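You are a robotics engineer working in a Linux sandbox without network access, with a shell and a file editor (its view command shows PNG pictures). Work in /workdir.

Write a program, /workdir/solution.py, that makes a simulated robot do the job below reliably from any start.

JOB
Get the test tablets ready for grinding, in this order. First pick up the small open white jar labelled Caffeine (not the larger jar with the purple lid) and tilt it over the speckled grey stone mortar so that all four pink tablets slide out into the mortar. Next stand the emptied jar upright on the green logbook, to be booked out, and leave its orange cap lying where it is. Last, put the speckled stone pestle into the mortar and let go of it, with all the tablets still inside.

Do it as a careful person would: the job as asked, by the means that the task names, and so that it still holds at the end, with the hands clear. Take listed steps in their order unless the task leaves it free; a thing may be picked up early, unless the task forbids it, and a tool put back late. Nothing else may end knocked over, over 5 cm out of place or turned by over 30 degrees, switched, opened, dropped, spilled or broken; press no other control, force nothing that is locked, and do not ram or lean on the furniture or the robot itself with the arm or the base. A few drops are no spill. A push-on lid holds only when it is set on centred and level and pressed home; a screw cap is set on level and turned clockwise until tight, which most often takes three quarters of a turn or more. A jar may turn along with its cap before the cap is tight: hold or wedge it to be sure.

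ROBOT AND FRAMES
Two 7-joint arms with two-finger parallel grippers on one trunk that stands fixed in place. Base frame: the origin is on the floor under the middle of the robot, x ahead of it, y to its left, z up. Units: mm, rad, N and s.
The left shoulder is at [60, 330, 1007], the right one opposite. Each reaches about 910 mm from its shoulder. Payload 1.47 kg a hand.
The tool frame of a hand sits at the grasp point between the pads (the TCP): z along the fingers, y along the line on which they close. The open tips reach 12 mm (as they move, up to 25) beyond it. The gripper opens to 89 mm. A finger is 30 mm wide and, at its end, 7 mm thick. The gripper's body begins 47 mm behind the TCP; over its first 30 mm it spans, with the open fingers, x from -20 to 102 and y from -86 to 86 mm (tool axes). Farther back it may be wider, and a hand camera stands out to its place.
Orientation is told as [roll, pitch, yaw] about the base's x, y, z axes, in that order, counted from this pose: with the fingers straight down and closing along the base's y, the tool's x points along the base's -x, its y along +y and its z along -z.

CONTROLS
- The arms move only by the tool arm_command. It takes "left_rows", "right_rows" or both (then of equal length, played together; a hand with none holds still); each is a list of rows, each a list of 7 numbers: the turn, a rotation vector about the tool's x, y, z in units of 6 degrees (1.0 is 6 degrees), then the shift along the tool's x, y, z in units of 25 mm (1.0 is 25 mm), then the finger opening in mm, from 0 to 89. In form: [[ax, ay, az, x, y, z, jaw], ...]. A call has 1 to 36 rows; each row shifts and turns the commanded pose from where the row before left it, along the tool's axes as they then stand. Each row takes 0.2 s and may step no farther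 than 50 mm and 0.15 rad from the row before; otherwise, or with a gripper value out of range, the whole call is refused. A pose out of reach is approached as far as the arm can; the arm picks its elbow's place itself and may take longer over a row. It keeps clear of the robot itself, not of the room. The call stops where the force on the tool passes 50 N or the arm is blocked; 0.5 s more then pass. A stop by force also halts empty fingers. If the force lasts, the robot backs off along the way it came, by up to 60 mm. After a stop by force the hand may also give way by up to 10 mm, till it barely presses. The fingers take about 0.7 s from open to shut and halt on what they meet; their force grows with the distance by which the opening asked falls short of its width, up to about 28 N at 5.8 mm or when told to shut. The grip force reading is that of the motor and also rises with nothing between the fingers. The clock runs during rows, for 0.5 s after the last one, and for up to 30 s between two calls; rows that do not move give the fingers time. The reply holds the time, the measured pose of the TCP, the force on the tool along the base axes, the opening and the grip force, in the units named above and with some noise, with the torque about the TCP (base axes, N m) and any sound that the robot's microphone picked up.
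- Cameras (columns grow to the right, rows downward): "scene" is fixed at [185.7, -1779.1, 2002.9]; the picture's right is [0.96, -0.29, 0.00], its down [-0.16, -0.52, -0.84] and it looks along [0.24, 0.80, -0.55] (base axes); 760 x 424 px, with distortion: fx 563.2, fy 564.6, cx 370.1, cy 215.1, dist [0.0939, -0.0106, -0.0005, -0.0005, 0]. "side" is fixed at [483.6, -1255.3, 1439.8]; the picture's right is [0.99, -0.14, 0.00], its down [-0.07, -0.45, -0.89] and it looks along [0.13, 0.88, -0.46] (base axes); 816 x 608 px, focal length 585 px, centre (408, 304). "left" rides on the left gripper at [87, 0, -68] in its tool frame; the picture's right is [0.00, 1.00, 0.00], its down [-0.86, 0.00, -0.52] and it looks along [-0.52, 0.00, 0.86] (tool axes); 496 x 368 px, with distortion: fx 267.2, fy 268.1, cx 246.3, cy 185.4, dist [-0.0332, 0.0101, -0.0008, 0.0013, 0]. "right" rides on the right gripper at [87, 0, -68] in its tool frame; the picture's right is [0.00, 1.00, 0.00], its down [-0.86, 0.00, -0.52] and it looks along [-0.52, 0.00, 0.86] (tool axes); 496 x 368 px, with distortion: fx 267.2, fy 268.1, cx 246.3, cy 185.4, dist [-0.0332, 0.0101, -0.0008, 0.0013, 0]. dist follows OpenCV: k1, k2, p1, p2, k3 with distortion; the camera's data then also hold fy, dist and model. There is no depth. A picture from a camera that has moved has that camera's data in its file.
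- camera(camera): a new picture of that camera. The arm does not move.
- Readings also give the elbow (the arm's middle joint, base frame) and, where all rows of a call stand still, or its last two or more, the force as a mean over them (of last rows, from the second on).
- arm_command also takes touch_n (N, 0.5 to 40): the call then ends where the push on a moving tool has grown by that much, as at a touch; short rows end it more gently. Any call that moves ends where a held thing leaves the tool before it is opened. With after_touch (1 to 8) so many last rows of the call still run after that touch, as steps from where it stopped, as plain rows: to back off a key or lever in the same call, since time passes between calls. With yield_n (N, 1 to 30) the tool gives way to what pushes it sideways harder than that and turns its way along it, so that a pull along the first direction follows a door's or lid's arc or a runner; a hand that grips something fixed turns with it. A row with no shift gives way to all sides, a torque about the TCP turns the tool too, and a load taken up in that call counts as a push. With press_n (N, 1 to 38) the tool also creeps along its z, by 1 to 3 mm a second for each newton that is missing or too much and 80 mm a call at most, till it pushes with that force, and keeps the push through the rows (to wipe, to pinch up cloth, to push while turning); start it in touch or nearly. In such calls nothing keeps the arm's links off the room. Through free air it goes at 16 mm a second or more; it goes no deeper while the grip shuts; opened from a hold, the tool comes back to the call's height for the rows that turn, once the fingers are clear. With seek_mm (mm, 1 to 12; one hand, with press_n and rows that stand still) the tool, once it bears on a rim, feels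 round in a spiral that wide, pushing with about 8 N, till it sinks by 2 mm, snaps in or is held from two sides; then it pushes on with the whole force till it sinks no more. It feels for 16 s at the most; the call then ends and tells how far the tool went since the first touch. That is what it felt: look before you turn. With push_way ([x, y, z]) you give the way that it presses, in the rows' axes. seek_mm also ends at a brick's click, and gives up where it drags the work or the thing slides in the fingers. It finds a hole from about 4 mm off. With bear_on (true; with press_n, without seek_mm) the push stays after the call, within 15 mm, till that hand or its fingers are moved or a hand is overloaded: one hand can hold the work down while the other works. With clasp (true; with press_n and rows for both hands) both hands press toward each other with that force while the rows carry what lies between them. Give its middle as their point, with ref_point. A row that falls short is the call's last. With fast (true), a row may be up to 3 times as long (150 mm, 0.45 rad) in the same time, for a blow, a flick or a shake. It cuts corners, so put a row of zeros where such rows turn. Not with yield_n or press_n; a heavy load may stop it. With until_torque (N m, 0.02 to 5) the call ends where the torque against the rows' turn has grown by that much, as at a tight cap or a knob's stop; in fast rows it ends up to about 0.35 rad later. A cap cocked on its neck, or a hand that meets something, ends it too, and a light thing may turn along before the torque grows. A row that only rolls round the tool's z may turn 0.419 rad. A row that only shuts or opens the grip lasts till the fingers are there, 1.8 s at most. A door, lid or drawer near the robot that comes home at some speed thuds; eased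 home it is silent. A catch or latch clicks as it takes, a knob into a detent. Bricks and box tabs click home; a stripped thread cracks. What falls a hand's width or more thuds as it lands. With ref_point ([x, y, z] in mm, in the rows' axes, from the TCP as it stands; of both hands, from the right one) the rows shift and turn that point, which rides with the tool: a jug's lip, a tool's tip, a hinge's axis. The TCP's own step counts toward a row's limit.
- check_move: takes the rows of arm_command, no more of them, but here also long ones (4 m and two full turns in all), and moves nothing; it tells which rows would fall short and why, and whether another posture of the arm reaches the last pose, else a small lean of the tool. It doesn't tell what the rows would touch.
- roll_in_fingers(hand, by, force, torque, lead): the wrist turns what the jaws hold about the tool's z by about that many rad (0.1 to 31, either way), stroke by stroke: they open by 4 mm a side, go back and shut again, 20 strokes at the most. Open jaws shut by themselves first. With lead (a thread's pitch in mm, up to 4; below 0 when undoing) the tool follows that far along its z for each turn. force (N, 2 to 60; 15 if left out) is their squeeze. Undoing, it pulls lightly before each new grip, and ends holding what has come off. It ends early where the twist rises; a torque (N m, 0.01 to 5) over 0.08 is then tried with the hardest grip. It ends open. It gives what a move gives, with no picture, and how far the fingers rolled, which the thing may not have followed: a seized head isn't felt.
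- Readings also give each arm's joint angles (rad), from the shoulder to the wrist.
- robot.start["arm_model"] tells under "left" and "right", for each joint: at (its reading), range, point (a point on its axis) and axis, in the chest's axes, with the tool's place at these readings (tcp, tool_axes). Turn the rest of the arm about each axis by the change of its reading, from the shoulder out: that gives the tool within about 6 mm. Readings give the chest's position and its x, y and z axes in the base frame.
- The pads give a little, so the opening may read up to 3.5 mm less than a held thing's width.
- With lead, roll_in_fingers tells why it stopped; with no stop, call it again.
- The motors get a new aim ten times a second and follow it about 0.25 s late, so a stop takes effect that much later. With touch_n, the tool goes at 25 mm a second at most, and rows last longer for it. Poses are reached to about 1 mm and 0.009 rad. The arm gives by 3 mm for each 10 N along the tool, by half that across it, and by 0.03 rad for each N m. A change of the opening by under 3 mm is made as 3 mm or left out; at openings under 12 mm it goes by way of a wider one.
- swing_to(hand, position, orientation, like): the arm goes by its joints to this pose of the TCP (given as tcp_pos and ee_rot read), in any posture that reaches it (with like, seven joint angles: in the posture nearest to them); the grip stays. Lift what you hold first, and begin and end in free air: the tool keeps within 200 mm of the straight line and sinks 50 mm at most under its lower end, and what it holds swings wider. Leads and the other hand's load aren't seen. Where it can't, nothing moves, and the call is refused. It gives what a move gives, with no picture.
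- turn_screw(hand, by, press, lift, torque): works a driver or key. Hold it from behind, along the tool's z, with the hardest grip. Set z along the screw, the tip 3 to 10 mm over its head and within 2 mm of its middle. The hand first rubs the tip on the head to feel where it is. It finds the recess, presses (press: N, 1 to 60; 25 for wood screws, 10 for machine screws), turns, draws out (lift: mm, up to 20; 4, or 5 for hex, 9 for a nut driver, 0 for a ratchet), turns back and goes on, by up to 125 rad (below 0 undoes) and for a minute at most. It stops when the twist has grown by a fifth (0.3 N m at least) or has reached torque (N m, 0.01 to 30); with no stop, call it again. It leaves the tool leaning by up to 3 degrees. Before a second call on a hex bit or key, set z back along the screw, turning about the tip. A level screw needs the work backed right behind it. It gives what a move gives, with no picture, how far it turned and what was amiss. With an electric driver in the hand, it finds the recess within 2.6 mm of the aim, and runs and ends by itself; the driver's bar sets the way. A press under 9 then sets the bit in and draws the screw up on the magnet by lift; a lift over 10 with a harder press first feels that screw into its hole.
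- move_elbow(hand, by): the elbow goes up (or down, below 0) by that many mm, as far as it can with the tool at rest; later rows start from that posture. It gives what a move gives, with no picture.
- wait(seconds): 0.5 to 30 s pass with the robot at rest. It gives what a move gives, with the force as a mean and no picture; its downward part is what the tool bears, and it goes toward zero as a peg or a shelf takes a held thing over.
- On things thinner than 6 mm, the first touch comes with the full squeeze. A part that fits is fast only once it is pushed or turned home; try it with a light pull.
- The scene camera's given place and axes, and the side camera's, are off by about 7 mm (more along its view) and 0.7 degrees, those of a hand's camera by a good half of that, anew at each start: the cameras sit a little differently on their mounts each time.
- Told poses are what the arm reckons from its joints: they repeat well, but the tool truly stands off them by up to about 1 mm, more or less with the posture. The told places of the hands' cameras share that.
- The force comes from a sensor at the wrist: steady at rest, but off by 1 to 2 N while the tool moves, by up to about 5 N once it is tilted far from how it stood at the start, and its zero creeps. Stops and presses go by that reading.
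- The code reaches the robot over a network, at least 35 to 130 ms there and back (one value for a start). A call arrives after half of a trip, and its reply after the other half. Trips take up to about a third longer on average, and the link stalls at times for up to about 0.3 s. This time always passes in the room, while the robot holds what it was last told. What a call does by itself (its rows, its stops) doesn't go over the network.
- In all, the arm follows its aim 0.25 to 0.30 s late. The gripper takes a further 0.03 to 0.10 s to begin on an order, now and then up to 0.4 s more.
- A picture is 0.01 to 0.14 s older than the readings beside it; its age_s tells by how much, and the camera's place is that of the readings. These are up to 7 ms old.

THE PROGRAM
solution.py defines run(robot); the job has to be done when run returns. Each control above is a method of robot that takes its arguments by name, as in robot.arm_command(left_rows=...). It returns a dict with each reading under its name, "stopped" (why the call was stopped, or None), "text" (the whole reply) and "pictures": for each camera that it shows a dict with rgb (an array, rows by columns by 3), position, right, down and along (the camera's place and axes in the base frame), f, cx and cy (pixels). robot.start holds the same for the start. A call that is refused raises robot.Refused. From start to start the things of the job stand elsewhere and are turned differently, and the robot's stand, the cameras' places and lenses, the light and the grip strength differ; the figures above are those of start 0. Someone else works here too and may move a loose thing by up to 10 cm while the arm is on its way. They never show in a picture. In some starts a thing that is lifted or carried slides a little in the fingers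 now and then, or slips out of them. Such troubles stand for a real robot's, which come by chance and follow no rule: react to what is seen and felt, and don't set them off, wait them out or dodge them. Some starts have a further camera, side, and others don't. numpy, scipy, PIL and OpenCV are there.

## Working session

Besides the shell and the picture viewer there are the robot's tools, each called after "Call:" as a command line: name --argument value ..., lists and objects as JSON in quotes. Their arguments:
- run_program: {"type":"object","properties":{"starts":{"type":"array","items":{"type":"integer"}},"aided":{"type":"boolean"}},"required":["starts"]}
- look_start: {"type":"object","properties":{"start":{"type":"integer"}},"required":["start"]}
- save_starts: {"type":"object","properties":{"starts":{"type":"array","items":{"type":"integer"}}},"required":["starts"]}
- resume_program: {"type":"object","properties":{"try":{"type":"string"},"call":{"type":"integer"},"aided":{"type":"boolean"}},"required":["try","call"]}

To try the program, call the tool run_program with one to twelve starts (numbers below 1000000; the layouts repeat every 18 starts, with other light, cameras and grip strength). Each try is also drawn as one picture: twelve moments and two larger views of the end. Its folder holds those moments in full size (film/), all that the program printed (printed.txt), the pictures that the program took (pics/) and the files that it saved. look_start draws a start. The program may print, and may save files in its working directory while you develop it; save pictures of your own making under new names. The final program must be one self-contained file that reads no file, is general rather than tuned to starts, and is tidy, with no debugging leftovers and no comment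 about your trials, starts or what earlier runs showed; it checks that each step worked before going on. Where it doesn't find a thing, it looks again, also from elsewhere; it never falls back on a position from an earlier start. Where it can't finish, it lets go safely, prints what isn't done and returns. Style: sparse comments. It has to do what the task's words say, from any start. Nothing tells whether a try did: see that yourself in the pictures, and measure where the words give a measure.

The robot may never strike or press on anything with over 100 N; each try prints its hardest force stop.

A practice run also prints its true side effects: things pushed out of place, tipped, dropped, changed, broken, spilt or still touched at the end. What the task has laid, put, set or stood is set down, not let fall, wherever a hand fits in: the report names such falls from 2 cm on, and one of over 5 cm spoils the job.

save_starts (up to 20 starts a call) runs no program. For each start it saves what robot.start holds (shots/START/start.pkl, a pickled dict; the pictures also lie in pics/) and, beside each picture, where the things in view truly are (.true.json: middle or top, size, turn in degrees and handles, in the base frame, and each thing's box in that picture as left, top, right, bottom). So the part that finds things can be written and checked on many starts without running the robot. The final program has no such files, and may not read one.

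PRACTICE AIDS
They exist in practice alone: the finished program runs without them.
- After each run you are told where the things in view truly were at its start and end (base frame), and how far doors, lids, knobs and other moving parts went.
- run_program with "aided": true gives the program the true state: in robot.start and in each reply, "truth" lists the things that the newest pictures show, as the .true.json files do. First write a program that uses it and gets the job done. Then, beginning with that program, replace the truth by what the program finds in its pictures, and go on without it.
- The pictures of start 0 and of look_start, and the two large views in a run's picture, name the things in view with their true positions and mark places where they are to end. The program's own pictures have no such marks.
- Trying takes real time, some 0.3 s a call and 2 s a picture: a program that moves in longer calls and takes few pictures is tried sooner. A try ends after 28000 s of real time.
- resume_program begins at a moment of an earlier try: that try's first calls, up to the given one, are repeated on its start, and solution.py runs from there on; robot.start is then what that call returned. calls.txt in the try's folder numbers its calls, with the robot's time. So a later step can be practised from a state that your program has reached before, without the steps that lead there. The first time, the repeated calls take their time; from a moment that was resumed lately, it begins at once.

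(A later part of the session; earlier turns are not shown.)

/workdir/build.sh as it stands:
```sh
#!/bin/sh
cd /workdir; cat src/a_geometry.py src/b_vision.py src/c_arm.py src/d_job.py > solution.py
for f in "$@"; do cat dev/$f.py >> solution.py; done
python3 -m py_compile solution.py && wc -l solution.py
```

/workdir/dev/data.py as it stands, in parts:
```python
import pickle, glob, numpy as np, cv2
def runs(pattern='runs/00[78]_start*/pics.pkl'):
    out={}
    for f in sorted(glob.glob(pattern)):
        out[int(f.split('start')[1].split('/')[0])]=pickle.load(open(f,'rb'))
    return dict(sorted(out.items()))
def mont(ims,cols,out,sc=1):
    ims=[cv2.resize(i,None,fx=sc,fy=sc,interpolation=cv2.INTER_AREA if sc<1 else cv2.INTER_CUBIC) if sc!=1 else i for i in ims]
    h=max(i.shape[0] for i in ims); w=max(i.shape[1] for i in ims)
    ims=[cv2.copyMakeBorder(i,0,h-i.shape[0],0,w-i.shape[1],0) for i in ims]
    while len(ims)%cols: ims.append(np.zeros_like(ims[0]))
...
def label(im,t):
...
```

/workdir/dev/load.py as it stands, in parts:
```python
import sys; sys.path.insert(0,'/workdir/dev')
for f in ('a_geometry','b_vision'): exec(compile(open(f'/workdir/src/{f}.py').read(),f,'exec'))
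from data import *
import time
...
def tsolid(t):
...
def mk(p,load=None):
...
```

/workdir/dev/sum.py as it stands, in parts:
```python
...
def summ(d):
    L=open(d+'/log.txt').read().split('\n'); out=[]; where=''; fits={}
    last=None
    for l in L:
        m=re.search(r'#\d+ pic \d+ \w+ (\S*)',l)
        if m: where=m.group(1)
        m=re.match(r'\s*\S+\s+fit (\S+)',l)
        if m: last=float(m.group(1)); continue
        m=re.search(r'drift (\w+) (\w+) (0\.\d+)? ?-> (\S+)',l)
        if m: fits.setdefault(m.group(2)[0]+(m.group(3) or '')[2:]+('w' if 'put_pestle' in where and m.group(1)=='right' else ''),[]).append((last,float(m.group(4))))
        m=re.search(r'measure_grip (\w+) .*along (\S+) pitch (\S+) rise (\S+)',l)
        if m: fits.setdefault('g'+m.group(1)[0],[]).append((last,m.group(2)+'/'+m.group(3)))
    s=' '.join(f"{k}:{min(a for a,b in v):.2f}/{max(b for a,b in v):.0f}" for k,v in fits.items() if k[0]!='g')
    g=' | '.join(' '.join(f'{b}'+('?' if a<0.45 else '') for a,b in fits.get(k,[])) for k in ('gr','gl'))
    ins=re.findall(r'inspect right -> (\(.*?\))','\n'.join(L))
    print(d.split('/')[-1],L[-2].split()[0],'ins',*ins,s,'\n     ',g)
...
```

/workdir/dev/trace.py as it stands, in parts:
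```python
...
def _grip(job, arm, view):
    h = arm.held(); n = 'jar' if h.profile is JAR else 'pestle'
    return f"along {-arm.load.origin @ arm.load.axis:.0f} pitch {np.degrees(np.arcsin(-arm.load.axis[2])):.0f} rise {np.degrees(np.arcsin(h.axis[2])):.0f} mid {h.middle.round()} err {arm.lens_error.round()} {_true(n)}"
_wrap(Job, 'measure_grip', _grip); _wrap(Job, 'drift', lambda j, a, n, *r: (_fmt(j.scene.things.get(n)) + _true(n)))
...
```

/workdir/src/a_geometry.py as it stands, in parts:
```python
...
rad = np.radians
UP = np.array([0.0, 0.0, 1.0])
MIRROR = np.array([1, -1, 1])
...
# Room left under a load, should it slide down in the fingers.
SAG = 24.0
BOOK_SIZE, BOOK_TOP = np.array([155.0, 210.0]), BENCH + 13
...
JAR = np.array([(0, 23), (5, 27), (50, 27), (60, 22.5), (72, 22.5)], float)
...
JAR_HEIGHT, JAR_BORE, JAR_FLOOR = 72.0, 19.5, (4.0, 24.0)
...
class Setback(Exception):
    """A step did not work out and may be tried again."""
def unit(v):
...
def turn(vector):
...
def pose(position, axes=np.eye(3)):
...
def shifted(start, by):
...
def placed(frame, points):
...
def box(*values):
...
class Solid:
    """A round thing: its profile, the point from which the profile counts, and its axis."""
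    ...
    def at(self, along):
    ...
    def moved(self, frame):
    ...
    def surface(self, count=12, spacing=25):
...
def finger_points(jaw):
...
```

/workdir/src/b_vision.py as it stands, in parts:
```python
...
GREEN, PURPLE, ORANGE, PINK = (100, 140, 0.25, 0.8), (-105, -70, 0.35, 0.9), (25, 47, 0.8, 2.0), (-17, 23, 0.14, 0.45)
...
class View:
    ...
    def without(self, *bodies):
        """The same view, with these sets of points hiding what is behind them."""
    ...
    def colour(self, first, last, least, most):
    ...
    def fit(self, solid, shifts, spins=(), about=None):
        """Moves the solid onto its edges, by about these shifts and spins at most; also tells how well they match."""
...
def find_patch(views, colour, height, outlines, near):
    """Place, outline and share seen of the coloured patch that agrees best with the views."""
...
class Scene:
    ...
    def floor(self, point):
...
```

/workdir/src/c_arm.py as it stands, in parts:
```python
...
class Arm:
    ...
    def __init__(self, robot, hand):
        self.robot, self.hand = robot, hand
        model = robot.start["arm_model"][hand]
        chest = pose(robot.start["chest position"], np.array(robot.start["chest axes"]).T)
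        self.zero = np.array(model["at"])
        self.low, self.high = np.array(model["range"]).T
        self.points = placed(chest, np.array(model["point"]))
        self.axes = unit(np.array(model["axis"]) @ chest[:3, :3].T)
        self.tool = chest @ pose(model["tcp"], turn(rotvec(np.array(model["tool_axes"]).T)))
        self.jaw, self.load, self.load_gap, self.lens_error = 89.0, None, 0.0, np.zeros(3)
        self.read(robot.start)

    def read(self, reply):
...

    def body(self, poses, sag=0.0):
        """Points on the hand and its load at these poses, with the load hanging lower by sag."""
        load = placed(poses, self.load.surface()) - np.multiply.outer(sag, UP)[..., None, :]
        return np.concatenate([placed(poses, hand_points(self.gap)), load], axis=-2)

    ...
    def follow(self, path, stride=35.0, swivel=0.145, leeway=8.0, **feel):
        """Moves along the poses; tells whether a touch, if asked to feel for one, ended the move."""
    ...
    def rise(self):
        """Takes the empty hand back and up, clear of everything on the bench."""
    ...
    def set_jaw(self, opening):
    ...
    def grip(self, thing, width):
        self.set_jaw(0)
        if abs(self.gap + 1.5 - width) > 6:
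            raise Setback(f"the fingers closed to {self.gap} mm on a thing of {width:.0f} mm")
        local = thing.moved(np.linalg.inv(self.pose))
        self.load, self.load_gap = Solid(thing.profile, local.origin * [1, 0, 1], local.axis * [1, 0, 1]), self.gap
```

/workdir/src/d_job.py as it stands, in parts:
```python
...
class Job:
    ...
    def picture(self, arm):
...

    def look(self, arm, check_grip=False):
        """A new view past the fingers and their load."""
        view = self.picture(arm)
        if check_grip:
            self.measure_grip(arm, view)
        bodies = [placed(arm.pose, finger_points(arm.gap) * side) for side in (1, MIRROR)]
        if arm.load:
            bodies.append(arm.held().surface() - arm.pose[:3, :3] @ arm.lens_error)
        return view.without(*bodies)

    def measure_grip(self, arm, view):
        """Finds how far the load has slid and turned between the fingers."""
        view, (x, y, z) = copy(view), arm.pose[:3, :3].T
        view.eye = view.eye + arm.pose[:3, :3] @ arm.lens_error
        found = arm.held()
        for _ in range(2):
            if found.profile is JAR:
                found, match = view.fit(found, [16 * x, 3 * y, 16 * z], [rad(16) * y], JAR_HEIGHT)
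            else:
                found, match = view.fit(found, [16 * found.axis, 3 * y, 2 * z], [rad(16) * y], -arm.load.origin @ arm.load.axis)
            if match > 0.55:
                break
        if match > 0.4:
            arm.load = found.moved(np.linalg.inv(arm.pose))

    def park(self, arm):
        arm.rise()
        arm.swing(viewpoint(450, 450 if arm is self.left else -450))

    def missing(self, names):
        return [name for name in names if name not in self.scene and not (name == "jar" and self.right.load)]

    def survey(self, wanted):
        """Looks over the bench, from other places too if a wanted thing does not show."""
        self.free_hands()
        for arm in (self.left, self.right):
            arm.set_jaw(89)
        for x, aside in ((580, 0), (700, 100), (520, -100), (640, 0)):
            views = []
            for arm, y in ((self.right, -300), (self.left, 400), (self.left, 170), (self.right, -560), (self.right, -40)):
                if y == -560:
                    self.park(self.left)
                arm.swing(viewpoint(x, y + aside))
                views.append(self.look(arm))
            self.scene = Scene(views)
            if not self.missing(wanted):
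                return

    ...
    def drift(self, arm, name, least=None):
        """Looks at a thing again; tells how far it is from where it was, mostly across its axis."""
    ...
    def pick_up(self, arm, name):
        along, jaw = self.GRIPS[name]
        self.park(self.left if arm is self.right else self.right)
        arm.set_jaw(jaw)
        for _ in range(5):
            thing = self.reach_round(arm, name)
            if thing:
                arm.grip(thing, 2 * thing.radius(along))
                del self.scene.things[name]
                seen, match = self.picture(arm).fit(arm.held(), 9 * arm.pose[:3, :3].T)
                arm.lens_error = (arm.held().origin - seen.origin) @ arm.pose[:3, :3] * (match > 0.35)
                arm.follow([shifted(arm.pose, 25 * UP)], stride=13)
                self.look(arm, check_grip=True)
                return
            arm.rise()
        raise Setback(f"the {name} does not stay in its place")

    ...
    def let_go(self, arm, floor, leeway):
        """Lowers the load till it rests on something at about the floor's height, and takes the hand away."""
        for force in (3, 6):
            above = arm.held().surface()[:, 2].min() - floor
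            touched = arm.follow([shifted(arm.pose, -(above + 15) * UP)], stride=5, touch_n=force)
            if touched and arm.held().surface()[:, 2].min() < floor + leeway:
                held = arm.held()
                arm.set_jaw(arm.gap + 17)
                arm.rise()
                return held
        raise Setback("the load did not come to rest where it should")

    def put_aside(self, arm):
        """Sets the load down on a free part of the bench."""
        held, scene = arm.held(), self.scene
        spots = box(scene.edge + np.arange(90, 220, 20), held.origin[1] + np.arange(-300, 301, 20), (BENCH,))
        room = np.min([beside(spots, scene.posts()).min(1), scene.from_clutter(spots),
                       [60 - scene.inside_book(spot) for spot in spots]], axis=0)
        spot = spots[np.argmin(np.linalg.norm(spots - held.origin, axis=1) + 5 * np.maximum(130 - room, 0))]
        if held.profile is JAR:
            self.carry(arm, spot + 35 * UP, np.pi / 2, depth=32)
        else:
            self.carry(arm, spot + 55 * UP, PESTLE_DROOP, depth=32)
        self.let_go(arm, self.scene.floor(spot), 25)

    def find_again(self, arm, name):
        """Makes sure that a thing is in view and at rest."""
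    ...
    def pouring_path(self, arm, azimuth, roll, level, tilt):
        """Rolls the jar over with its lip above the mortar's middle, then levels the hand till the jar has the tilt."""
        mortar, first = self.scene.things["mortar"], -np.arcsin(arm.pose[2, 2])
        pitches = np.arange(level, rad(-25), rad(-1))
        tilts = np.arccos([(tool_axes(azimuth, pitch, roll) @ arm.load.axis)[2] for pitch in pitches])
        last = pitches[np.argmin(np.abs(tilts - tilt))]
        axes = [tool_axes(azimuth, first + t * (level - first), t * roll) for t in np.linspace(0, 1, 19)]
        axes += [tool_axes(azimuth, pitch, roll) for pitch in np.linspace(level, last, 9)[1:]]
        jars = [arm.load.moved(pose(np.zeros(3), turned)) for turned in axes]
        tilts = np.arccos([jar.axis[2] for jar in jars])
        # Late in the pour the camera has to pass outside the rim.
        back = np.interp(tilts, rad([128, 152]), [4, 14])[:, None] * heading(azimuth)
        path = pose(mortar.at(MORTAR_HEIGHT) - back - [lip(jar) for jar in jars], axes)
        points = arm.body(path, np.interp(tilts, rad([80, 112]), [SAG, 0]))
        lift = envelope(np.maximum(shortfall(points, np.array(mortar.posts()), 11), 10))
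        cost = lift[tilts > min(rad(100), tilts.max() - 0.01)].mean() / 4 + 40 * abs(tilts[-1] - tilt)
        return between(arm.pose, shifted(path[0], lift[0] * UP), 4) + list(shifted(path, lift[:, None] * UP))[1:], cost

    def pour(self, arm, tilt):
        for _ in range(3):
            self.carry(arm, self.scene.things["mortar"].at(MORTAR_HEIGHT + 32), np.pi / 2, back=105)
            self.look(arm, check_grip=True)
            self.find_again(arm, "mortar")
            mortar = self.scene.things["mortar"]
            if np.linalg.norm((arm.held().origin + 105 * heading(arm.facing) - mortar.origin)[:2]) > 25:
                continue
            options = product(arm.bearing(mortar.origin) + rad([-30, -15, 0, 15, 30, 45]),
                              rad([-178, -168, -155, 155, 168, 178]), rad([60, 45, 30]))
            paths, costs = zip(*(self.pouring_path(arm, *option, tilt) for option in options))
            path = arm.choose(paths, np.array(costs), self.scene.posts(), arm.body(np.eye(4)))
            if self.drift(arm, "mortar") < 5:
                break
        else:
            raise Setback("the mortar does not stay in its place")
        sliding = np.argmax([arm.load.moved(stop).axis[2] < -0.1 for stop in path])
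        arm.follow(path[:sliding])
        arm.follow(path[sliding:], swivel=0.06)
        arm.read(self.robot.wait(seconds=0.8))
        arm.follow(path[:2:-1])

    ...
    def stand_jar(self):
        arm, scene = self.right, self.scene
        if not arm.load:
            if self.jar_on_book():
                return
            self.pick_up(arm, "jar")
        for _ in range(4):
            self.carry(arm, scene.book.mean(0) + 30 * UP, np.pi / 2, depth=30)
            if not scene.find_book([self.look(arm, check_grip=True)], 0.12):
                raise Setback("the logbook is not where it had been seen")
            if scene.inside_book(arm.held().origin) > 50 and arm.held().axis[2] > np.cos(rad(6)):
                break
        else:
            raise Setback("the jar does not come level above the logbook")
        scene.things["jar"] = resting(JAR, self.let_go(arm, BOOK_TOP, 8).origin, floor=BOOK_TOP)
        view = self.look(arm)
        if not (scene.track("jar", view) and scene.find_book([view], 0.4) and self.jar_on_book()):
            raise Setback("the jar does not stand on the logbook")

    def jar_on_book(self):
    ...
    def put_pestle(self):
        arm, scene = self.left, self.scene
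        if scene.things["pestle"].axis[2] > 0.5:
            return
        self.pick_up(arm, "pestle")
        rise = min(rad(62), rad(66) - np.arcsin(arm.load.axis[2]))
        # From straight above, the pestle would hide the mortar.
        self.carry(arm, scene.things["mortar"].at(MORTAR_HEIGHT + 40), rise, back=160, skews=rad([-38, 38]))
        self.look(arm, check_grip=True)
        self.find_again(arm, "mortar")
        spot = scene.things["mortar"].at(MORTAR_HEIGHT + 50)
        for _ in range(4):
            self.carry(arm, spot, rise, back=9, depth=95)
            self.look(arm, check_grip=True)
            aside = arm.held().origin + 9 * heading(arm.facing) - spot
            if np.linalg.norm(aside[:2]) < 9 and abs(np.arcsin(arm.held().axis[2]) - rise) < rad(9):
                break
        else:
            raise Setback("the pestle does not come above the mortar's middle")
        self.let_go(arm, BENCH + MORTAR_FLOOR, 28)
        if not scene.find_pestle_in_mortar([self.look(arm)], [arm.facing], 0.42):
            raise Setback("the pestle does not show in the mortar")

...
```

```bash
cd /workdir && cat > dev/ed.py <<'E'
class F:
    def __init__(s,n): s.p='/workdir/src/'+{'a':'a_geometry','b':'b_vision','c':'c_arm','d':'d_job'}[n]+'.py'; s.s=open(s.p).read()
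    def sub(s,a,b):
        assert s.s.count(a)==1,(s.s.count(a),a); s.s=s.s.replace(a,b); open(s.p,'w').write(s.s); return s
    def span(s,a,b,new):
        i=s.s.index(a); j=s.s.index(b,i) if b else len(s.s); s.s=s.s[:i]+new+s.s[j:]; open(s.p,'w').write(s.s); return s
E
python3 - <<'E'
exec(open('/workdir/dev/ed.py').read())
F('a').sub("SAG = 24.0","SAG = 28.0")
c=F('c')
c.sub("        self.read(robot.start)\n","        self.set_down = False\n        self.read(robot.start)\n")
c.sub("        self.set_jaw(0)\n","        self.set_jaw(0)\n        self.set_down = False\n")
d=F('d')
d.span("    def look(","    def park(",'''    def look(self, arm, check_grip=False):
        """A new view past the fingers and their load."""
        view = self.picture(arm)
        if check_grip:
            self.measure_grip(arm, view)
            if arm.held().surface()[:, 2].min() < self.scene.floor(arm.held().middle) + 4 and check_grip == "aloft":
                arm.set_jaw(arm.load_gap + 17)
                raise Setback("the load slipped down and has landed")
        bodies = [placed(arm.pose, finger_points(arm.gap) * side) for side in (1, MIRROR)]
        if arm.load:
            bodies.append(arm.held().surface() - arm.pose[:3, :3] @ arm.lens_error)
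        return view.without(*bodies)

    def measure_grip(self, arm, view):
        """Finds how far the load has slid and turned between the fingers."""
        view, (x, y, z) = copy(view), arm.pose[:3, :3].T
        view.eye = view.eye + arm.pose[:3, :3] @ arm.lens_error
        held, best = arm.held(), 0.4
        down = unit(y[2] * y - UP) if held.profile is JAR else -held.axis
        for slide in (0, 16, 32):
            found = held.moved(pose(slide * down))
            if held.profile is JAR:
                found, match = view.fit(found, [16 * x, 3 * y, 16 * z], [rad(16) * y], JAR_HEIGHT)
            else:
                found, match = view.fit(found, [16 * held.axis, 3 * y, 2 * z], [rad(16) * y], arm.along + slide)
            if match > best:
                best, arm.load = match, found.moved(np.linalg.inv(arm.pose))
            if best > 0.52:
                break

''')
E
grep -n "check_grip\|load.origin @" src/*.py
```

```text
src/d_job.py:40:    def look(self, arm, check_grip=False):
src/d_job.py:43:        if check_grip:
src/d_job.py:45:            if arm.held().surface()[:, 2].min() < self.scene.floor(arm.held().middle) + 4 and check_grip == "aloft":
src/d_job.py:157:                self.look(arm, check_grip=True)
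src/d_job.py:245:            self.look(arm, check_grip=True)
src/d_job.py:270:        view = self.look(arm, check_grip=True)
src/d_job.py:280:            along, pitch = -arm.load.origin @ arm.load.axis, np.arcsin(-arm.load.axis[2])
src/d_job.py:299:            if not scene.find_book([self.look(arm, check_grip=True)], 0.12):
src/d_job.py:322:        self.look(arm, check_grip=True)
src/d_job.py:327:            self.look(arm, check_grip=True)
```

```bash
cd /workdir && python3 - <<'E'
exec(open('/workdir/dev/ed.py').read())
c=F('c')
c.sub('''    def body(self''','''    def along(self):
        return -self.load.origin @ self.load.axis

    def lowest(self):
        return self.held().surface()[:, 2].min()

    def body(self''')
d=F('d')
d.span("    def look(","    def park(",'''    def look(self, arm):
        """A new view past the fingers and their load; also checks how the load is held."""
        view = self.picture(arm)
        bodies = [placed(arm.pose, finger_points(arm.gap) * side) for side in (1, MIRROR)]
        if arm.load:
            self.measure_grip(arm, view)
            if arm.lowest() < self.scene.floor(arm.held().middle) + 4:
                arm.set_jaw(arm.load_gap + 17)
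                raise Setback("the load slipped down and has landed")
            bodies.append(arm.held().surface() - arm.pose[:3, :3] @ arm.lens_error)
        return view.without(*bodies)

    def measure_grip(self, arm, view):
        """Finds how far the load has slid and turned between the fingers."""
        view, (x, y, z) = copy(view), arm.pose[:3, :3].T
        view.eye = view.eye + arm.pose[:3, :3] @ arm.lens_error
        held, along, best = arm.held(), arm.along(), 0.4
        for slide in (0, 16, 32):
            if held.profile is JAR:
                found, match = view.fit(held.moved(pose(slide * unit(y[2] * y - UP))),
                                        [16 * x, 3 * y, 16 * z], [rad(16) * y], JAR_HEIGHT)
            else:
                found, match = view.fit(held.moved(pose(-slide * held.axis)),
                                        [16 * held.axis, 3 * y, 2 * z], [rad(16) * y], along + slide)
            if match > best:
                best, arm.load = match + 0.03, found.moved(np.linalg.inv(arm.pose))
            if best > 0.55:
                break

''')
d.sub('''stride=13)
                self.look(arm, check_grip=True)''','''stride=13)
                self.look(arm)''')
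d.sub('''            self.look(arm, check_grip=True)
            self.find_again(arm, "mortar")
            mortar = self.scene.things["mortar"]
''','''            self.find_again(arm, "mortar")
            mortar, mouth = self.scene.things["mortar"], arm.load.at(JAR_HEIGHT)
''')
d.sub('''            if self.drift(arm, "mortar") < 5:''','''            if self.drift(arm, "mortar") < 5 and np.linalg.norm(arm.load.at(JAR_HEIGHT) - mouth) < 5:''')
d.sub("view = self.look(arm, check_grip=True)","view = self.look(arm)")
d.sub('''            along, pitch = -arm.load.origin @ arm.load.axis, np.arcsin(-arm.load.axis[2])
            if not (15 < along < 54 and rad(8) < pitch < rad(43)):''','''            if not (15 < arm.along() < 54 and rad(8) < np.arcsin(-arm.load.axis[2]) < rad(43)):''')
d.sub("[self.look(arm, check_grip=True)]","[self.look(arm)]")
d.sub('''        self.look(arm, check_grip=True)
        self.find_again(arm, "mortar")
        spot''','''        self.find_again(arm, "mortar")
        spot''')
d.sub("self.look(arm, check_grip=True)","self.look(arm)")
d.sub("for t in np.linspace(0, 1, 19)]","for t in np.linspace(0, 1, 25)]")
d.sub("            if self.jar_on_book():\n                return","            if arm.set_down and self.jar_on_book():\n                return")
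d.sub("> 50 and arm.held().axis[2] > np.cos(rad(6))","> 45 and arm.held().axis[2] > np.cos(rad(8))")
d.span("        for force in (3, 6):","    def put_aside",'''        for force in (3, 5, 7):
            if arm.follow([shifted(arm.pose, (floor - 15 - arm.lowest()) * UP)], stride=5, touch_n=force):
                if arm.lowest() > floor + leeway:
                    self.measure_grip(arm, self.picture(arm))
                if arm.lowest() < floor + leeway:
                    held = arm.held()
                    arm.set_jaw(arm.load_gap + 17)
                    arm.set_down = True
                    arm.rise()
                    return held
            elif arm.lowest() < floor - 10:
                break
        raise Setback("the load did not come to rest where it should")

''')
E
sed -i 's/along {-arm.load.origin @ arm.load.axis:.0f}/along {arm.along():.0f}/' dev/trace.py
python3 - <<'E'
s=open('/workdir/dev/sum.py').read()
s=s.replace("if m: last=float(m.group(1)); continue","if m: last=float(m.group(1)); acc.append(last); continue").replace("    last=None\n","    last=None; acc=[]\n")
s=s.replace("append((last,m.group(2)+'/'+m.group(3)))","append((max(acc),m.group(2)+'/'+m.group(3)))")
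s=s.replace("if m: where=m.group(1)","if m: where=m.group(1); acc=[]")
open('/workdir/dev/sum.py','w').write(s)
E
./build.sh trace
```

```text
1099 solution.py
```

Call:
run_program --starts '[11]' --aided true

```text
start 11: the program ran to its end; ended at 202 s after 100 calls; force stops 0; side effects: none; picture: runs/015_start11/film.png
truly, at the start (base frame, mm): tablet jar middle [814.0, -438.0, 886.0], turned -114.0 degrees; mortar middle [672.0, -14.0, 895.0], turned -177.0 degrees; tablet middle [803.0, -432.0, 857.0], turned 1.0 degrees; sample logbook middle [636.0, -528.0, 856.0], turned -172.0 degrees; pestle middle [641.0, 232.0, 869.0], turned -122.0 degrees
truly, at the end (base frame, mm): tablet jar middle [632.0, -521.0, 899.0], turned -110.0 degrees; mortar middle [672.0, -14.0, 895.0], turned -177.0 degrees; tablet middle [670.0, 16.0, 877.0], turned -44.0 degrees; tablet middle [697.0, -11.0, 877.0], turned -1.0 degrees; tablet middle [691.0, 8.0, 877.0], turned 10.0 degrees; tablet middle [655.0, 11.0, 877.0], turned 135.0 degrees; sample logbook middle [636.0, -528.0, 856.0], turned -172.0 degrees; pestle middle [677.0, -39.0, 937.0], turned 98.0 degrees
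Setback: the load slipped out of the fingers.
Done.
```

Call:
run_program --starts '[20,21,23,24,25,26,27,28,31,32,34,35]' --aided true

```text
start 20: the program ran to its end; ended at 431 s after 179 calls; force stops 0; side effects: tablet jar tipped; picture: runs/016_start20/film.png
truly, at the start (base frame, mm): tablet jar middle [577.0, -156.0, 886.0], turned 104.0 degrees; mortar middle [623.0, -19.0, 895.0], turned 113.0 degrees; tablet middle [575.0, -144.0, 857.0], turned 99.0 degrees; tablet middle [565.0, -158.0, 857.0], turned 139.0 degrees; tablet middle [579.0, -168.0, 857.0], turned 179.0 degrees; tablet middle [589.0, -154.0, 857.0], turned -141.0 degrees; sample logbook middle [645.0, -463.0, 856.0], turned 25.0 degrees; pestle middle [705.0, 169.0, 869.0], turned 95.0 degrees
truly, at the end (base frame, mm): tablet jar middle [790.0, -379.0, 876.0], turned 72.0 degrees; mortar middle [623.0, -19.0, 895.0], turned 113.0 degrees; tablet middle [601.0, -19.0, 877.0], turned -15.0 degrees; tablet middle [622.0, -36.0, 877.0], turned 22.0 degrees; tablet middle [616.0, -22.0, 877.0], turned -19.0 degrees; tablet middle [616.0, -44.0, 882.0], turned 99.0 degrees; sample logbook middle [645.0, -463.0, 856.0], turned 25.0 degrees; pestle middle [705.0, 169.0, 869.0], turned 95.0 degrees; bench towel middle [679.0, 628.0, 851.0], its own corners [[558.0, 779.0, 852.0], [567.0, 481.0, 852.0], [790.0, 482.0, 851.0], [782.0, 779.0, 851.0]], 100% lying open
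truly, parts that move: prep bench fifth drawer slides from 0 (shut) to 380 (open) mm: 0 at the start, 0 to 0 on the way, 0 at the end; prep bench fourth drawer slides from 0 (shut) to 380 (open) mm: 0 at the start, 0 to 0 on the way, 0 at the end
Setback: the logbook is not where it had been seen.
Setback: the right hand cannot get at the jar.
Setback: the right hand cannot get at the jar.
Setback: the right hand cannot get at the jar.
Setback: the right hand cannot get at the jar.
Setback: the right hand cannot get at the jar.
Setback: the right hand cannot get at the jar.
Setback: the right hand cannot get at the jar.
Setback: the right hand cannot get at the jar.
Setback: the right hand cannot get at the jar.
Not done: the jar does not stand on the logbook; the pestle is not in the mortar.

start 21: the program ran to its end; ended at 679 s after 353 calls; force stops 0; side effects: none; picture: runs/016_start21/film.png
truly, at the start (base frame, mm): tablet jar middle [538.0, -191.0, 886.0], turned -46.0 degrees; mortar middle [550.0, 25.0, 895.0], turned 10.0 degrees; sample logbook middle [592.0, -378.0, 856.0], turned 88.0 degrees; pestle middle [530.0, 360.0, 869.0], turned -87.0 degrees
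truly, at the end (base frame, mm): tablet jar middle [596.0, -210.0, 886.0], turned -22.0 degrees; mortar middle [550.0, 25.0, 895.0], turned 10.0 degrees; tablet middle [573.0, 30.0, 880.0], turned 118.0 degrees; tablet middle [534.0, 49.0, 877.0], turned -19.0 degrees; tablet middle [575.0, 18.0, 880.0], turned -142.0 degrees; tablet middle [576.0, 42.0, 877.0], turned -140.0 degrees; sample logbook middle [592.0, -378.0, 856.0], turned 88.0 degrees; pestle middle [530.0, 360.0, 869.0], turned -87.0 degrees; bench towel middle [629.0, 678.0, 851.0], its own corners [[508.0, 829.0, 852.0], [517.0, 531.0, 852.0], [740.0, 531.0, 851.0], [732.0, 829.0, 851.0]], 100% lying open
truly, parts that move: prep bench fifth drawer slides from 0 (shut) to 380 (open) mm: 0 at the start, 0 to 0 on the way, 0 at the end; prep bench fourth drawer slides from 0 (shut) to 380 (open) mm: 0 at the start, 0 to 0 on the way, 0 at the end; prep bench sixth top drawer slides from 0 (shut) to 380 (open) mm: 0 at the start, 0 to 0 on the way, 0 at the end
Setback: the logbook is not where it had been seen.
Setback: the logbook is not where it had been seen.
Setback: the logbook is not where it had been seen.
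Setback: the logbook is not where it had been seen.
Setback: the logbook is not where it had been seen.
Setback: the logbook is not where it had been seen.
Setback: the logbook is not where it had been seen.
Setback: the logbook is not where it had been seen.
Setback: the logbook is not where it had been seen.
Setback: the logbook is not where it had been seen.
Not done: the jar does not stand on the logbook; the pestle is not in the mortar.

start 23: the program ran to its end; ended at 316 s after 161 calls; force stops 0; side effects: none; picture: runs/016_start23/film.png
truly, at the start (base frame, mm): tablet jar middle [580.0, -206.0, 886.0], turned 168.0 degrees; mortar middle [722.0, 33.0, 895.0], turned -13.0 degrees; sample logbook middle [648.0, -490.0, 856.0], turned 171.0 degrees; pestle middle [706.0, 316.0, 869.0], turned 162.0 degrees
truly, at the end (base frame, mm): tablet jar middle [645.0, -493.0, 899.0], turned 92.0 degrees; mortar middle [722.0, 33.0, 895.0], turned -13.0 degrees; tablet middle [733.0, 61.0, 882.0], turned 8.0 degrees; tablet middle [749.0, 38.0, 877.0], turned -55.0 degrees; sample logbook middle [648.0, -490.0, 856.0], turned 171.0 degrees; pestle middle [735.0, 9.0, 938.0], turned 124.0 degrees
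truly, parts that move: prep bench fifth drawer slides from 0 (shut) to 380 (open) mm: 0 at the start, 0 to 0 on the way, 0 at the end; prep bench fourth drawer slides from 0 (shut) to 380 (open) mm: 0 at the start, 0 to 0 on the way, 0 at the end; prep bench sixth top drawer slides from 0 (shut) to 380 (open) mm: 0 at the start, 0 to 0 on the way, 0 at the end; prep bench sixth medium drawer slides from 0 (shut) to 380 (open) mm: 0 at the start, 0 to 0 on the way, 0 at the end
Setback: the logbook is not where it had been seen.
Setback: the load slipped down and has landed.
Setback: the left hand cannot get at the pestle.
Done.

start 24: the program ran to its end; ended at 695 s after 353 calls; force stops 0; side effects: none; picture: runs/016_start24/film.png
truly, at the start (base frame, mm): tablet jar middle [690.0, -18.0, 886.0], turned -9.0 degrees; mortar middle [642.0, 111.0, 895.0], turned 107.0 degrees; sample logbook middle [792.0, -319.0, 856.0], turned -3.0 degrees; pestle middle [640.0, 308.0, 869.0], turned -66.0 degrees
truly, at the end (base frame, mm): tablet jar middle [636.0, -313.0, 886.0], turned -32.0 degrees; mortar middle [642.0, 111.0, 895.0], turned 107.0 degrees; tablet middle [654.0, 128.0, 877.0], turned 32.0 degrees; tablet middle [659.0, 112.0, 882.0], turned 79.0 degrees; tablet middle [628.0, 120.0, 877.0], turned 108.0 degrees; tablet middle [666.0, 127.0, 880.0], turned -120.0 degrees; sample logbook middle [792.0, -319.0, 856.0], turned -3.0 degrees; pestle middle [640.0, 308.0, 869.0], turned -66.0 degrees
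truly, parts that move: prep bench fifth drawer slides from 0 (shut) to 380 (open) mm: 0 at the start, 0 to 0 on the way, 0 at the end; prep bench fourth drawer slides from 0 (shut) to 380 (open) mm: 0 at the start, 0 to 0 on the way, 0 at the end
Setback: the logbook is not where it had been seen.
Setback: the logbook is not where it had been seen.
Setback: the logbook is not where it had been seen.
Setback: the logbook is not where it had been seen.
Setback: the logbook is not where it had been seen.
Setback: the logbook is not where it had been seen.
Setback: the logbook is not where it had been seen.
Setback: the logbook is not where it had been seen.
Setback: the logbook is not where it had been seen.
Setback: the logbook is not where it had been seen.
Not done: the jar does not stand on the logbook; the pestle is not in the mortar.

start 25: the program ran to its end; ended at 562 s after 259 calls; force stops 0; side effects: tablet jar tipped; picture: runs/016_start25/film.png
truly, at the start (base frame, mm): tablet jar middle [587.0, -296.0, 886.0], turned -111.0 degrees; mortar middle [636.0, -57.0, 895.0], turned 145.0 degrees; sample logbook middle [576.0, -476.0, 856.0], turned -168.0 degrees; pestle middle [589.0, 221.0, 869.0], turned -140.0 degrees
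truly, at the end (base frame, mm): tablet jar middle [626.0, -664.0, 876.0], turned -110.0 degrees; mortar middle [636.0, -57.0, 895.0], turned 145.0 degrees; tablet middle [659.0, -36.0, 881.0], turned -32.0 degrees; tablet middle [637.0, -37.0, 882.0], turned 160.0 degrees; tablet middle [625.0, -56.0, 877.0], turned 116.0 degrees; tablet middle [660.0, -58.0, 877.0], turned 119.0 degrees; sample logbook middle [576.0, -476.0, 856.0], turned -168.0 degrees; pestle middle [589.0, 221.0, 869.0], turned -140.0 degrees; bench towel middle [629.0, 628.0, 851.0], its own corners [[508.0, 779.0, 852.0], [517.0, 481.0, 852.0], [740.0, 481.0, 851.0], [732.0, 779.0, 851.0]], 100% lying open; tablet jar cap middle [720.0, -360.0, 858.0], turned -90.0 degrees
truly, parts that move: prep bench fifth drawer slides from 0 (shut) to 380 (open) mm: 0 at the start, 0 to 0 on the way, 0 at the end; prep bench fourth drawer slides from 0 (shut) to 380 (open) mm: 0 at the start, 0 to 0 on the way, 0 at the end
Setback: the logbook is not where it had been seen.
Setback: the logbook is not where it had been seen.
Setback: the logbook is not where it had been seen.
Setback: the logbook is not where it had been seen.
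Setback: the logbook is not where it had been seen.
Setback: the right hand cannot get at the jar.
Setback: the right hand cannot get at the jar.
Setback: the right hand cannot get at the jar.
Setback: the right hand cannot get at the jar.
Setback: the right hand cannot get at the jar.
Not done: the jar does not stand on the logbook; the pestle is not in the mortar.

start 26: the program ran to its end; ended at 201 s after 99 calls; force stops 0; side effects: none; picture: runs/016_start26/film.png
truly, at the start (base frame, mm): tablet jar middle [582.0, -350.0, 886.0], turned -69.0 degrees; mortar middle [612.0, -57.0, 895.0], turned -50.0 degrees; sample logbook middle [639.0, -570.0, 856.0], turned 68.0 degrees; pestle middle [613.0, 301.0, 869.0], turned 101.0 degrees
truly, at the end (base frame, mm): tablet jar middle [642.0, -571.0, 899.0], turned -75.0 degrees; mortar middle [612.0, -57.0, 895.0], turned -50.0 degrees; tablet middle [619.0, -27.0, 877.0], turned -72.0 degrees; tablet middle [596.0, -39.0, 877.0], turned -131.0 degrees; tablet middle [592.0, -76.0, 882.0], turned -111.0 degrees; tablet middle [640.0, -66.0, 877.0], turned -5.0 degrees; sample logbook middle [639.0, -570.0, 856.0], turned 68.0 degrees; pestle middle [608.0, -83.0, 937.0], turned 73.0 degrees; bench towel middle [679.0, 628.0, 851.0], its own corners [[558.0, 779.0, 852.0], [567.0, 481.0, 852.0], [790.0, 482.0, 851.0], [782.0, 779.0, 851.0]], 100% lying open
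truly, parts that move: prep bench fifth drawer slides from 0 (shut) to 380 (open) mm: 0 at the start, 0 to 0 on the way, 0 at the end; prep bench fourth drawer slides from 0 (shut) to 380 (open) mm: 0 at the start, 0 to 0 on the way, 0 at the end; prep bench sixth top drawer slides from 0 (shut) to 380 (open) mm: 0 at the start, 0 to 0 on the way, 0 at the end; prep bench third top drawer slides from 0 (shut) to 380 (open) mm: 0 at the start, 0 to 0 on the way, 0 at the end
Setback: the load slipped out of the fingers.
Done.

start 27: the program ran to its end; ended at 274 s after 137 calls; force stops 0; side effects: none; picture: runs/016_start27/film.png
truly, at the start (base frame, mm): tablet jar middle [713.0, -197.0, 886.0], turned 52.0 degrees; mortar middle [725.0, 14.0, 895.0], turned 78.0 degrees; sample logbook middle [690.0, -548.0, 856.0], turned 46.0 degrees; pestle middle [757.0, 405.0, 869.0], turned -147.0 degrees
truly, at the end (base frame, mm): tablet jar middle [692.0, -547.0, 899.0], turned 16.0 degrees; mortar middle [725.0, 14.0, 895.0], turned 79.0 degrees; tablet middle [733.0, 44.0, 877.0], turned -26.0 degrees; tablet middle [711.0, 41.0, 877.0], turned 104.0 degrees; tablet middle [753.0, 21.0, 882.0], turned -179.0 degrees; tablet middle [755.0, 1.0, 881.0], turned 61.0 degrees; sample logbook middle [690.0, -548.0, 856.0], turned 46.0 degrees; pestle middle [731.0, -10.0, 936.0], turned 100.0 degrees
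truly, parts that move: prep bench fifth drawer slides from 0 (shut) to 380 (open) mm: 0 at the start, 0 to 0 on the way, 0 at the end; prep bench fourth drawer slides from 0 (shut) to 380 (open) mm: 0 at the start, 0 to 0 on the way, 0 at the end; prep bench sixth top drawer slides from 0 (shut) to 380 (open) mm: 0 at the start, 0 to 0 on the way, 0 at the end; prep bench seventh drawer slides from 0 (shut) to 380 (open) mm: 0 at the start, 0 to 0 on the way, 0 at the end; prep bench sixth medium drawer slides from 0 (shut) to 380 (open) mm: 0 at the start, 0 to 0 on the way, 0 at the end
Setback: the logbook is not where it had been seen.
Setback: the logbook is not where it had been seen.
Done.

start 28: the program ran to its end; ended at 716 s after 353 calls; force stops 0; side effects: none; picture: runs/016_start28/film.png
truly, at the start (base frame, mm): tablet jar middle [604.0, -158.0, 886.0], turned 97.0 degrees; mortar middle [614.0, -14.0, 895.0], turned 107.0 degrees; sample logbook middle [631.0, -453.0, 856.0], turned 93.0 degrees; pestle middle [731.0, 250.0, 869.0], turned -46.0 degrees
truly, at the end (base frame, mm): tablet jar middle [641.0, -615.0, 886.0], turned 44.0 degrees; mortar middle [614.0, -14.0, 895.0], turned 107.0 degrees; tablet middle [605.0, 0.0, 877.0], turned 93.0 degrees; tablet middle [619.0, 7.0, 877.0], turned 117.0 degrees; tablet middle [618.0, -20.0, 877.0], turned -8.0 degrees; tablet middle [607.0, -16.0, 881.0], turned -113.0 degrees; sample logbook middle [631.0, -453.0, 856.0], turned 93.0 degrees; pestle middle [731.0, 250.0, 869.0], turned -46.0 degrees
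truly, parts that move: prep bench fifth drawer slides from 0 (shut) to 380 (open) mm: 0 at the start, 0 to 0 on the way, 0 at the end; prep bench fourth drawer slides from 0 (shut) to 380 (open) mm: 0 at the start, 0 to 0 on the way, 0 at the end; prep bench sixth top drawer slides from 0 (shut) to 380 (open) mm: 0 at the start, 0 to 0 on the way, 0 at the end
Setback: the logbook is not where it had been seen.
Setback: the logbook is not where it had been seen.
Setback: the logbook is not where it had been seen.
Setback: the logbook is not where it had been seen.
Setback: the logbook is not where it had been seen.
Setback: the logbook is not where it had been seen.
Setback: the logbook is not where it had been seen.
Setback: the logbook is not where it had been seen.
Setback: the logbook is not where it had been seen.
Setback: the logbook is not where it had been seen.
Not done: the jar does not stand on the logbook; the pestle is not in the mortar.

start 31: the program ran to its end; ended at 855 s after 478 calls; force stops 0; side effects: tablet jar tipped; picture: runs/016_start31/film.png
truly, at the start (base frame, mm): tablet jar middle [848.0, -276.0, 886.0], turned 136.0 degrees; mortar middle [646.0, -23.0, 895.0], turned 82.0 degrees; sample logbook middle [642.0, -513.0, 856.0], turned -97.0 degrees; pestle middle [695.0, 137.0, 869.0], turned -122.0 degrees
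truly, at the end (base frame, mm): tablet jar middle [569.0, -636.0, 876.0], turned 66.0 degrees; mortar middle [646.0, -23.0, 895.0], turned 82.0 degrees; tablet middle [666.0, -5.0, 877.0], turned -155.0 degrees; tablet middle [635.0, -13.0, 881.0], turned -85.0 degrees; tablet middle [661.0, -46.0, 877.0], turned -64.0 degrees; sample logbook middle [680.0, -529.0, 856.0], turned -90.0 degrees; pestle middle [695.0, 137.0, 869.0], turned -122.0 degrees
truly, parts that move: prep bench fifth drawer slides from 0 (shut) to 380 (open) mm: 0 at the start, 0 to 0 on the way, 0 at the end; prep bench fourth drawer slides from 0 (shut) to 380 (open) mm: 0 at the start, 0 to 0 on the way, 0 at the end; prep bench sixth top drawer slides from 0 (shut) to 380 (open) mm: 0 at the start, 0 to 0 on the way, 0 at the end; prep bench sixth medium drawer slides from 0 (shut) to 380 (open) mm: 0 at the start, 0 to 0 on the way, 0 at the end
Setback: the logbook is not where it had been seen.
Setback: the logbook is not where it had been seen.
Setback: the load slipped out of the fingers.
Setback: the jar does not stay in its place.
Setback: the jar does not stay in its place.
Setback: the jar does not stay in its place.
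Setback: the jar does not stay in its place.
Setback: the jar does not stay in its place.
Setback: the jar does not stay in its place.
Setback: the jar does not stay in its place.
Not done: the jar does not stand on the logbook; the pestle is not in the mortar.

start 32: the program ran to its end; ended at 709 s after 353 calls; force stops 0; side effects: none; picture: runs/016_start32/film.png
truly, at the start (base frame, mm): tablet jar middle [574.0, -242.0, 886.0], turned -156.0 degrees; mortar middle [671.0, -46.0, 895.0], turned 6.0 degrees; tablet middle [578.0, -254.0, 857.0], turned -121.0 degrees; tablet middle [586.0, -238.0, 857.0], turned -81.0 degrees; sample logbook middle [639.0, -468.0, 856.0], turned -20.0 degrees; pestle middle [631.0, 161.0, 869.0], turned -72.0 degrees
truly, at the end (base frame, mm): tablet jar middle [640.0, -647.0, 886.0], turned 153.0 degrees; mortar middle [671.0, -46.0, 895.0], turned 6.0 degrees; tablet middle [645.0, -37.0, 877.0], turned -164.0 degrees; tablet middle [672.0, -36.0, 877.0], turned 107.0 degrees; tablet middle [663.0, -19.0, 877.0], turned -44.0 degrees; tablet middle [660.0, -64.0, 877.0], turned 28.0 degrees; sample logbook middle [639.0, -468.0, 856.0], turned -20.0 degrees; pestle middle [631.0, 161.0, 869.0], turned -72.0 degrees; bench towel middle [679.0, 628.0, 851.0], its own corners [[558.0, 779.0, 852.0], [567.0, 481.0, 852.0], [790.0, 482.0, 851.0], [782.0, 779.0, 851.0]], 100% lying open
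truly, parts that move: prep bench fifth drawer slides from 0 (shut) to 380 (open) mm: 0 at the start, 0 to 0 on the way, 0 at the end; prep bench fourth drawer slides from 0 (shut) to 380 (open) mm: 0 at the start, 0 to 0 on the way, 0 at the end; prep bench sixth top drawer slides from 0 (shut) to 380 (open) mm: 0 at the start, 0 to 0 on the way, 0 at the end; prep bench sixth medium drawer slides from 0 (shut) to 380 (open) mm: 0 at the start, 0 to 0 on the way, 0 at the end
Setback: the logbook is not where it had been seen.
Setback: the logbook is not where it had been seen.
Setback: the logbook is not where it had been seen.
Setback: the logbook is not where it had been seen.
Setback: the logbook is not where it had been seen.
Setback: the logbook is not where it had been seen.
Setback: the logbook is not where it had been seen.
Setback: the logbook is not where it had been seen.
Setback: the logbook is not where it had been seen.
Setback: the logbook is not where it had been seen.
Not done: the jar does not stand on the logbook; the pestle is not in the mortar.

start 34: the program ran to its end; ended at 445 s after 210 calls; force stops 0; side effects: tablet jar tipped; picture: runs/016_start34/film.png
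truly, at the start (base frame, mm): tablet jar middle [826.0, -95.0, 886.0], turned 138.0 degrees; mortar middle [659.0, -17.0, 895.0], turned -165.0 degrees; sample logbook middle [634.0, -440.0, 856.0], turned -171.0 degrees; pestle middle [671.0, 189.0, 869.0], turned -173.0 degrees
truly, at the end (base frame, mm): tablet jar middle [667.0, -617.0, 876.0], turned 69.0 degrees; mortar middle [659.0, -17.0, 895.0], turned -165.0 degrees; tablet middle [674.0, -16.0, 877.0], turned 172.0 degrees; tablet middle [657.0, -23.0, 877.0], turned 173.0 degrees; tablet middle [667.0, -47.0, 881.0], turned -3.0 degrees; sample logbook middle [634.0, -440.0, 856.0], turned -171.0 degrees; pestle middle [671.0, 189.0, 869.0], turned -173.0 degrees
Setback: the load slipped down and has landed.
Setback: the jar is held too badly to pour from.
Setback: the logbook is not where it had been seen.
Setback: the right hand cannot get at the jar.
Setback: the right hand cannot get at the jar.
Setback: the right hand cannot get at the jar.
Setback: the right hand cannot get at the jar.
Setback: the right hand cannot get at the jar.
Setback: the right hand cannot get at the jar.
Setback: the right hand cannot get at the jar.
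Not done: the jar does not stand on the logbook; the pestle is not in the mortar.

start 35: the program ran to its end; ended at 723 s after 353 calls; force stops 0; side effects: none; picture: runs/016_start35/film.png
truly, at the start (base frame, mm): tablet jar middle [692.0, -5.0, 886.0], turned -95.0 degrees; mortar middle [571.0, 146.0, 895.0], turned 49.0 degrees; sample logbook middle [701.0, -378.0, 856.0], turned 5.0 degrees; pestle middle [567.0, 310.0, 869.0], turned 16.0 degrees
truly, at the end (base frame, mm): tablet jar middle [592.0, -220.0, 886.0], turned -111.0 degrees; mortar middle [571.0, 146.0, 895.0], turned 49.0 degrees; tablet middle [556.0, 151.0, 877.0], turned -143.0 degrees; tablet middle [561.0, 138.0, 882.0], turned -133.0 degrees; tablet middle [577.0, 125.0, 877.0], turned 125.0 degrees; tablet middle [577.0, 142.0, 877.0], turned 161.0 degrees; sample logbook middle [701.0, -378.0, 856.0], turned 5.0 degrees; pestle middle [567.0, 310.0, 869.0], turned 16.0 degrees; bench towel middle [629.0, 678.0, 851.0], its own corners [[508.0, 829.0, 852.0], [517.0, 531.0, 852.0], [740.0, 531.0, 851.0], [732.0, 829.0, 851.0]], 100% lying open
truly, parts that move: prep bench fifth drawer slides from 0 (shut) to 380 (open) mm: 0 at the start, 0 to 0 on the way, 0 at the end; prep bench fourth drawer slides from 0 (shut) to 380 (open) mm: 0 at the start, 0 to 0 on the way, 0 at the end
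Setback: the logbook is not where it had been seen.
Setback: the logbook is not where it had been seen.
Setback: the logbook is not where it had been seen.
Setback: the logbook is not where it had been seen.
Setback: the logbook is not where it had been seen.
Setback: the logbook is not where it had been seen.
Setback: the logbook is not where it had been seen.
Setback: the logbook is not where it had been seen.
Setback: the logbook is not where it had been seen.
Setback: the logbook is not where it had been seen.
Not done: the jar does not stand on the logbook; the pestle is not in the mortar.
```

```bash
cd /workdir && cat > dev/s1.py <<'E'
exec(open('dev/load.py').read())
R=runs('runs/016_start*/pics.pkl')
corners = box((-0.5, 0.5), (-0.5, 0.5), (0,)) * [*BOOK_SIZE, 0]
outlines = [corners @ turn(azimuth * UP) for azimuth in rad(np.arange(0, 180, 12))]
g=lambda im:(255*(im/255.)**0.6).astype(np.uint8)
ims=[]
for s,P in R.items():
    p=[p for p in P if p[0]=='stand_jar']
    if not p: continue
    p=p[0]; load=Solid(JAR,-36*np.array([np.cos(.45),0,-np.sin(.45)]),[np.cos(.45),0,-np.sin(.45)])
    v=mk(p,load); pl,o,sh=find_patch([v],GREEN,BOOK_TOP,outlines,None)
    im=g(p[4]['rgb']); im[v.hidden,2]=200; 
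    m=v.colour(*GREEN); im[m,0]=0
    ims.append(label(im,f'{s} {sh:.2f}'))
mont(ims[:8],4,'v/a.png',0.7)
E
python3 dev/s1.py
```

```text
(no output)
```

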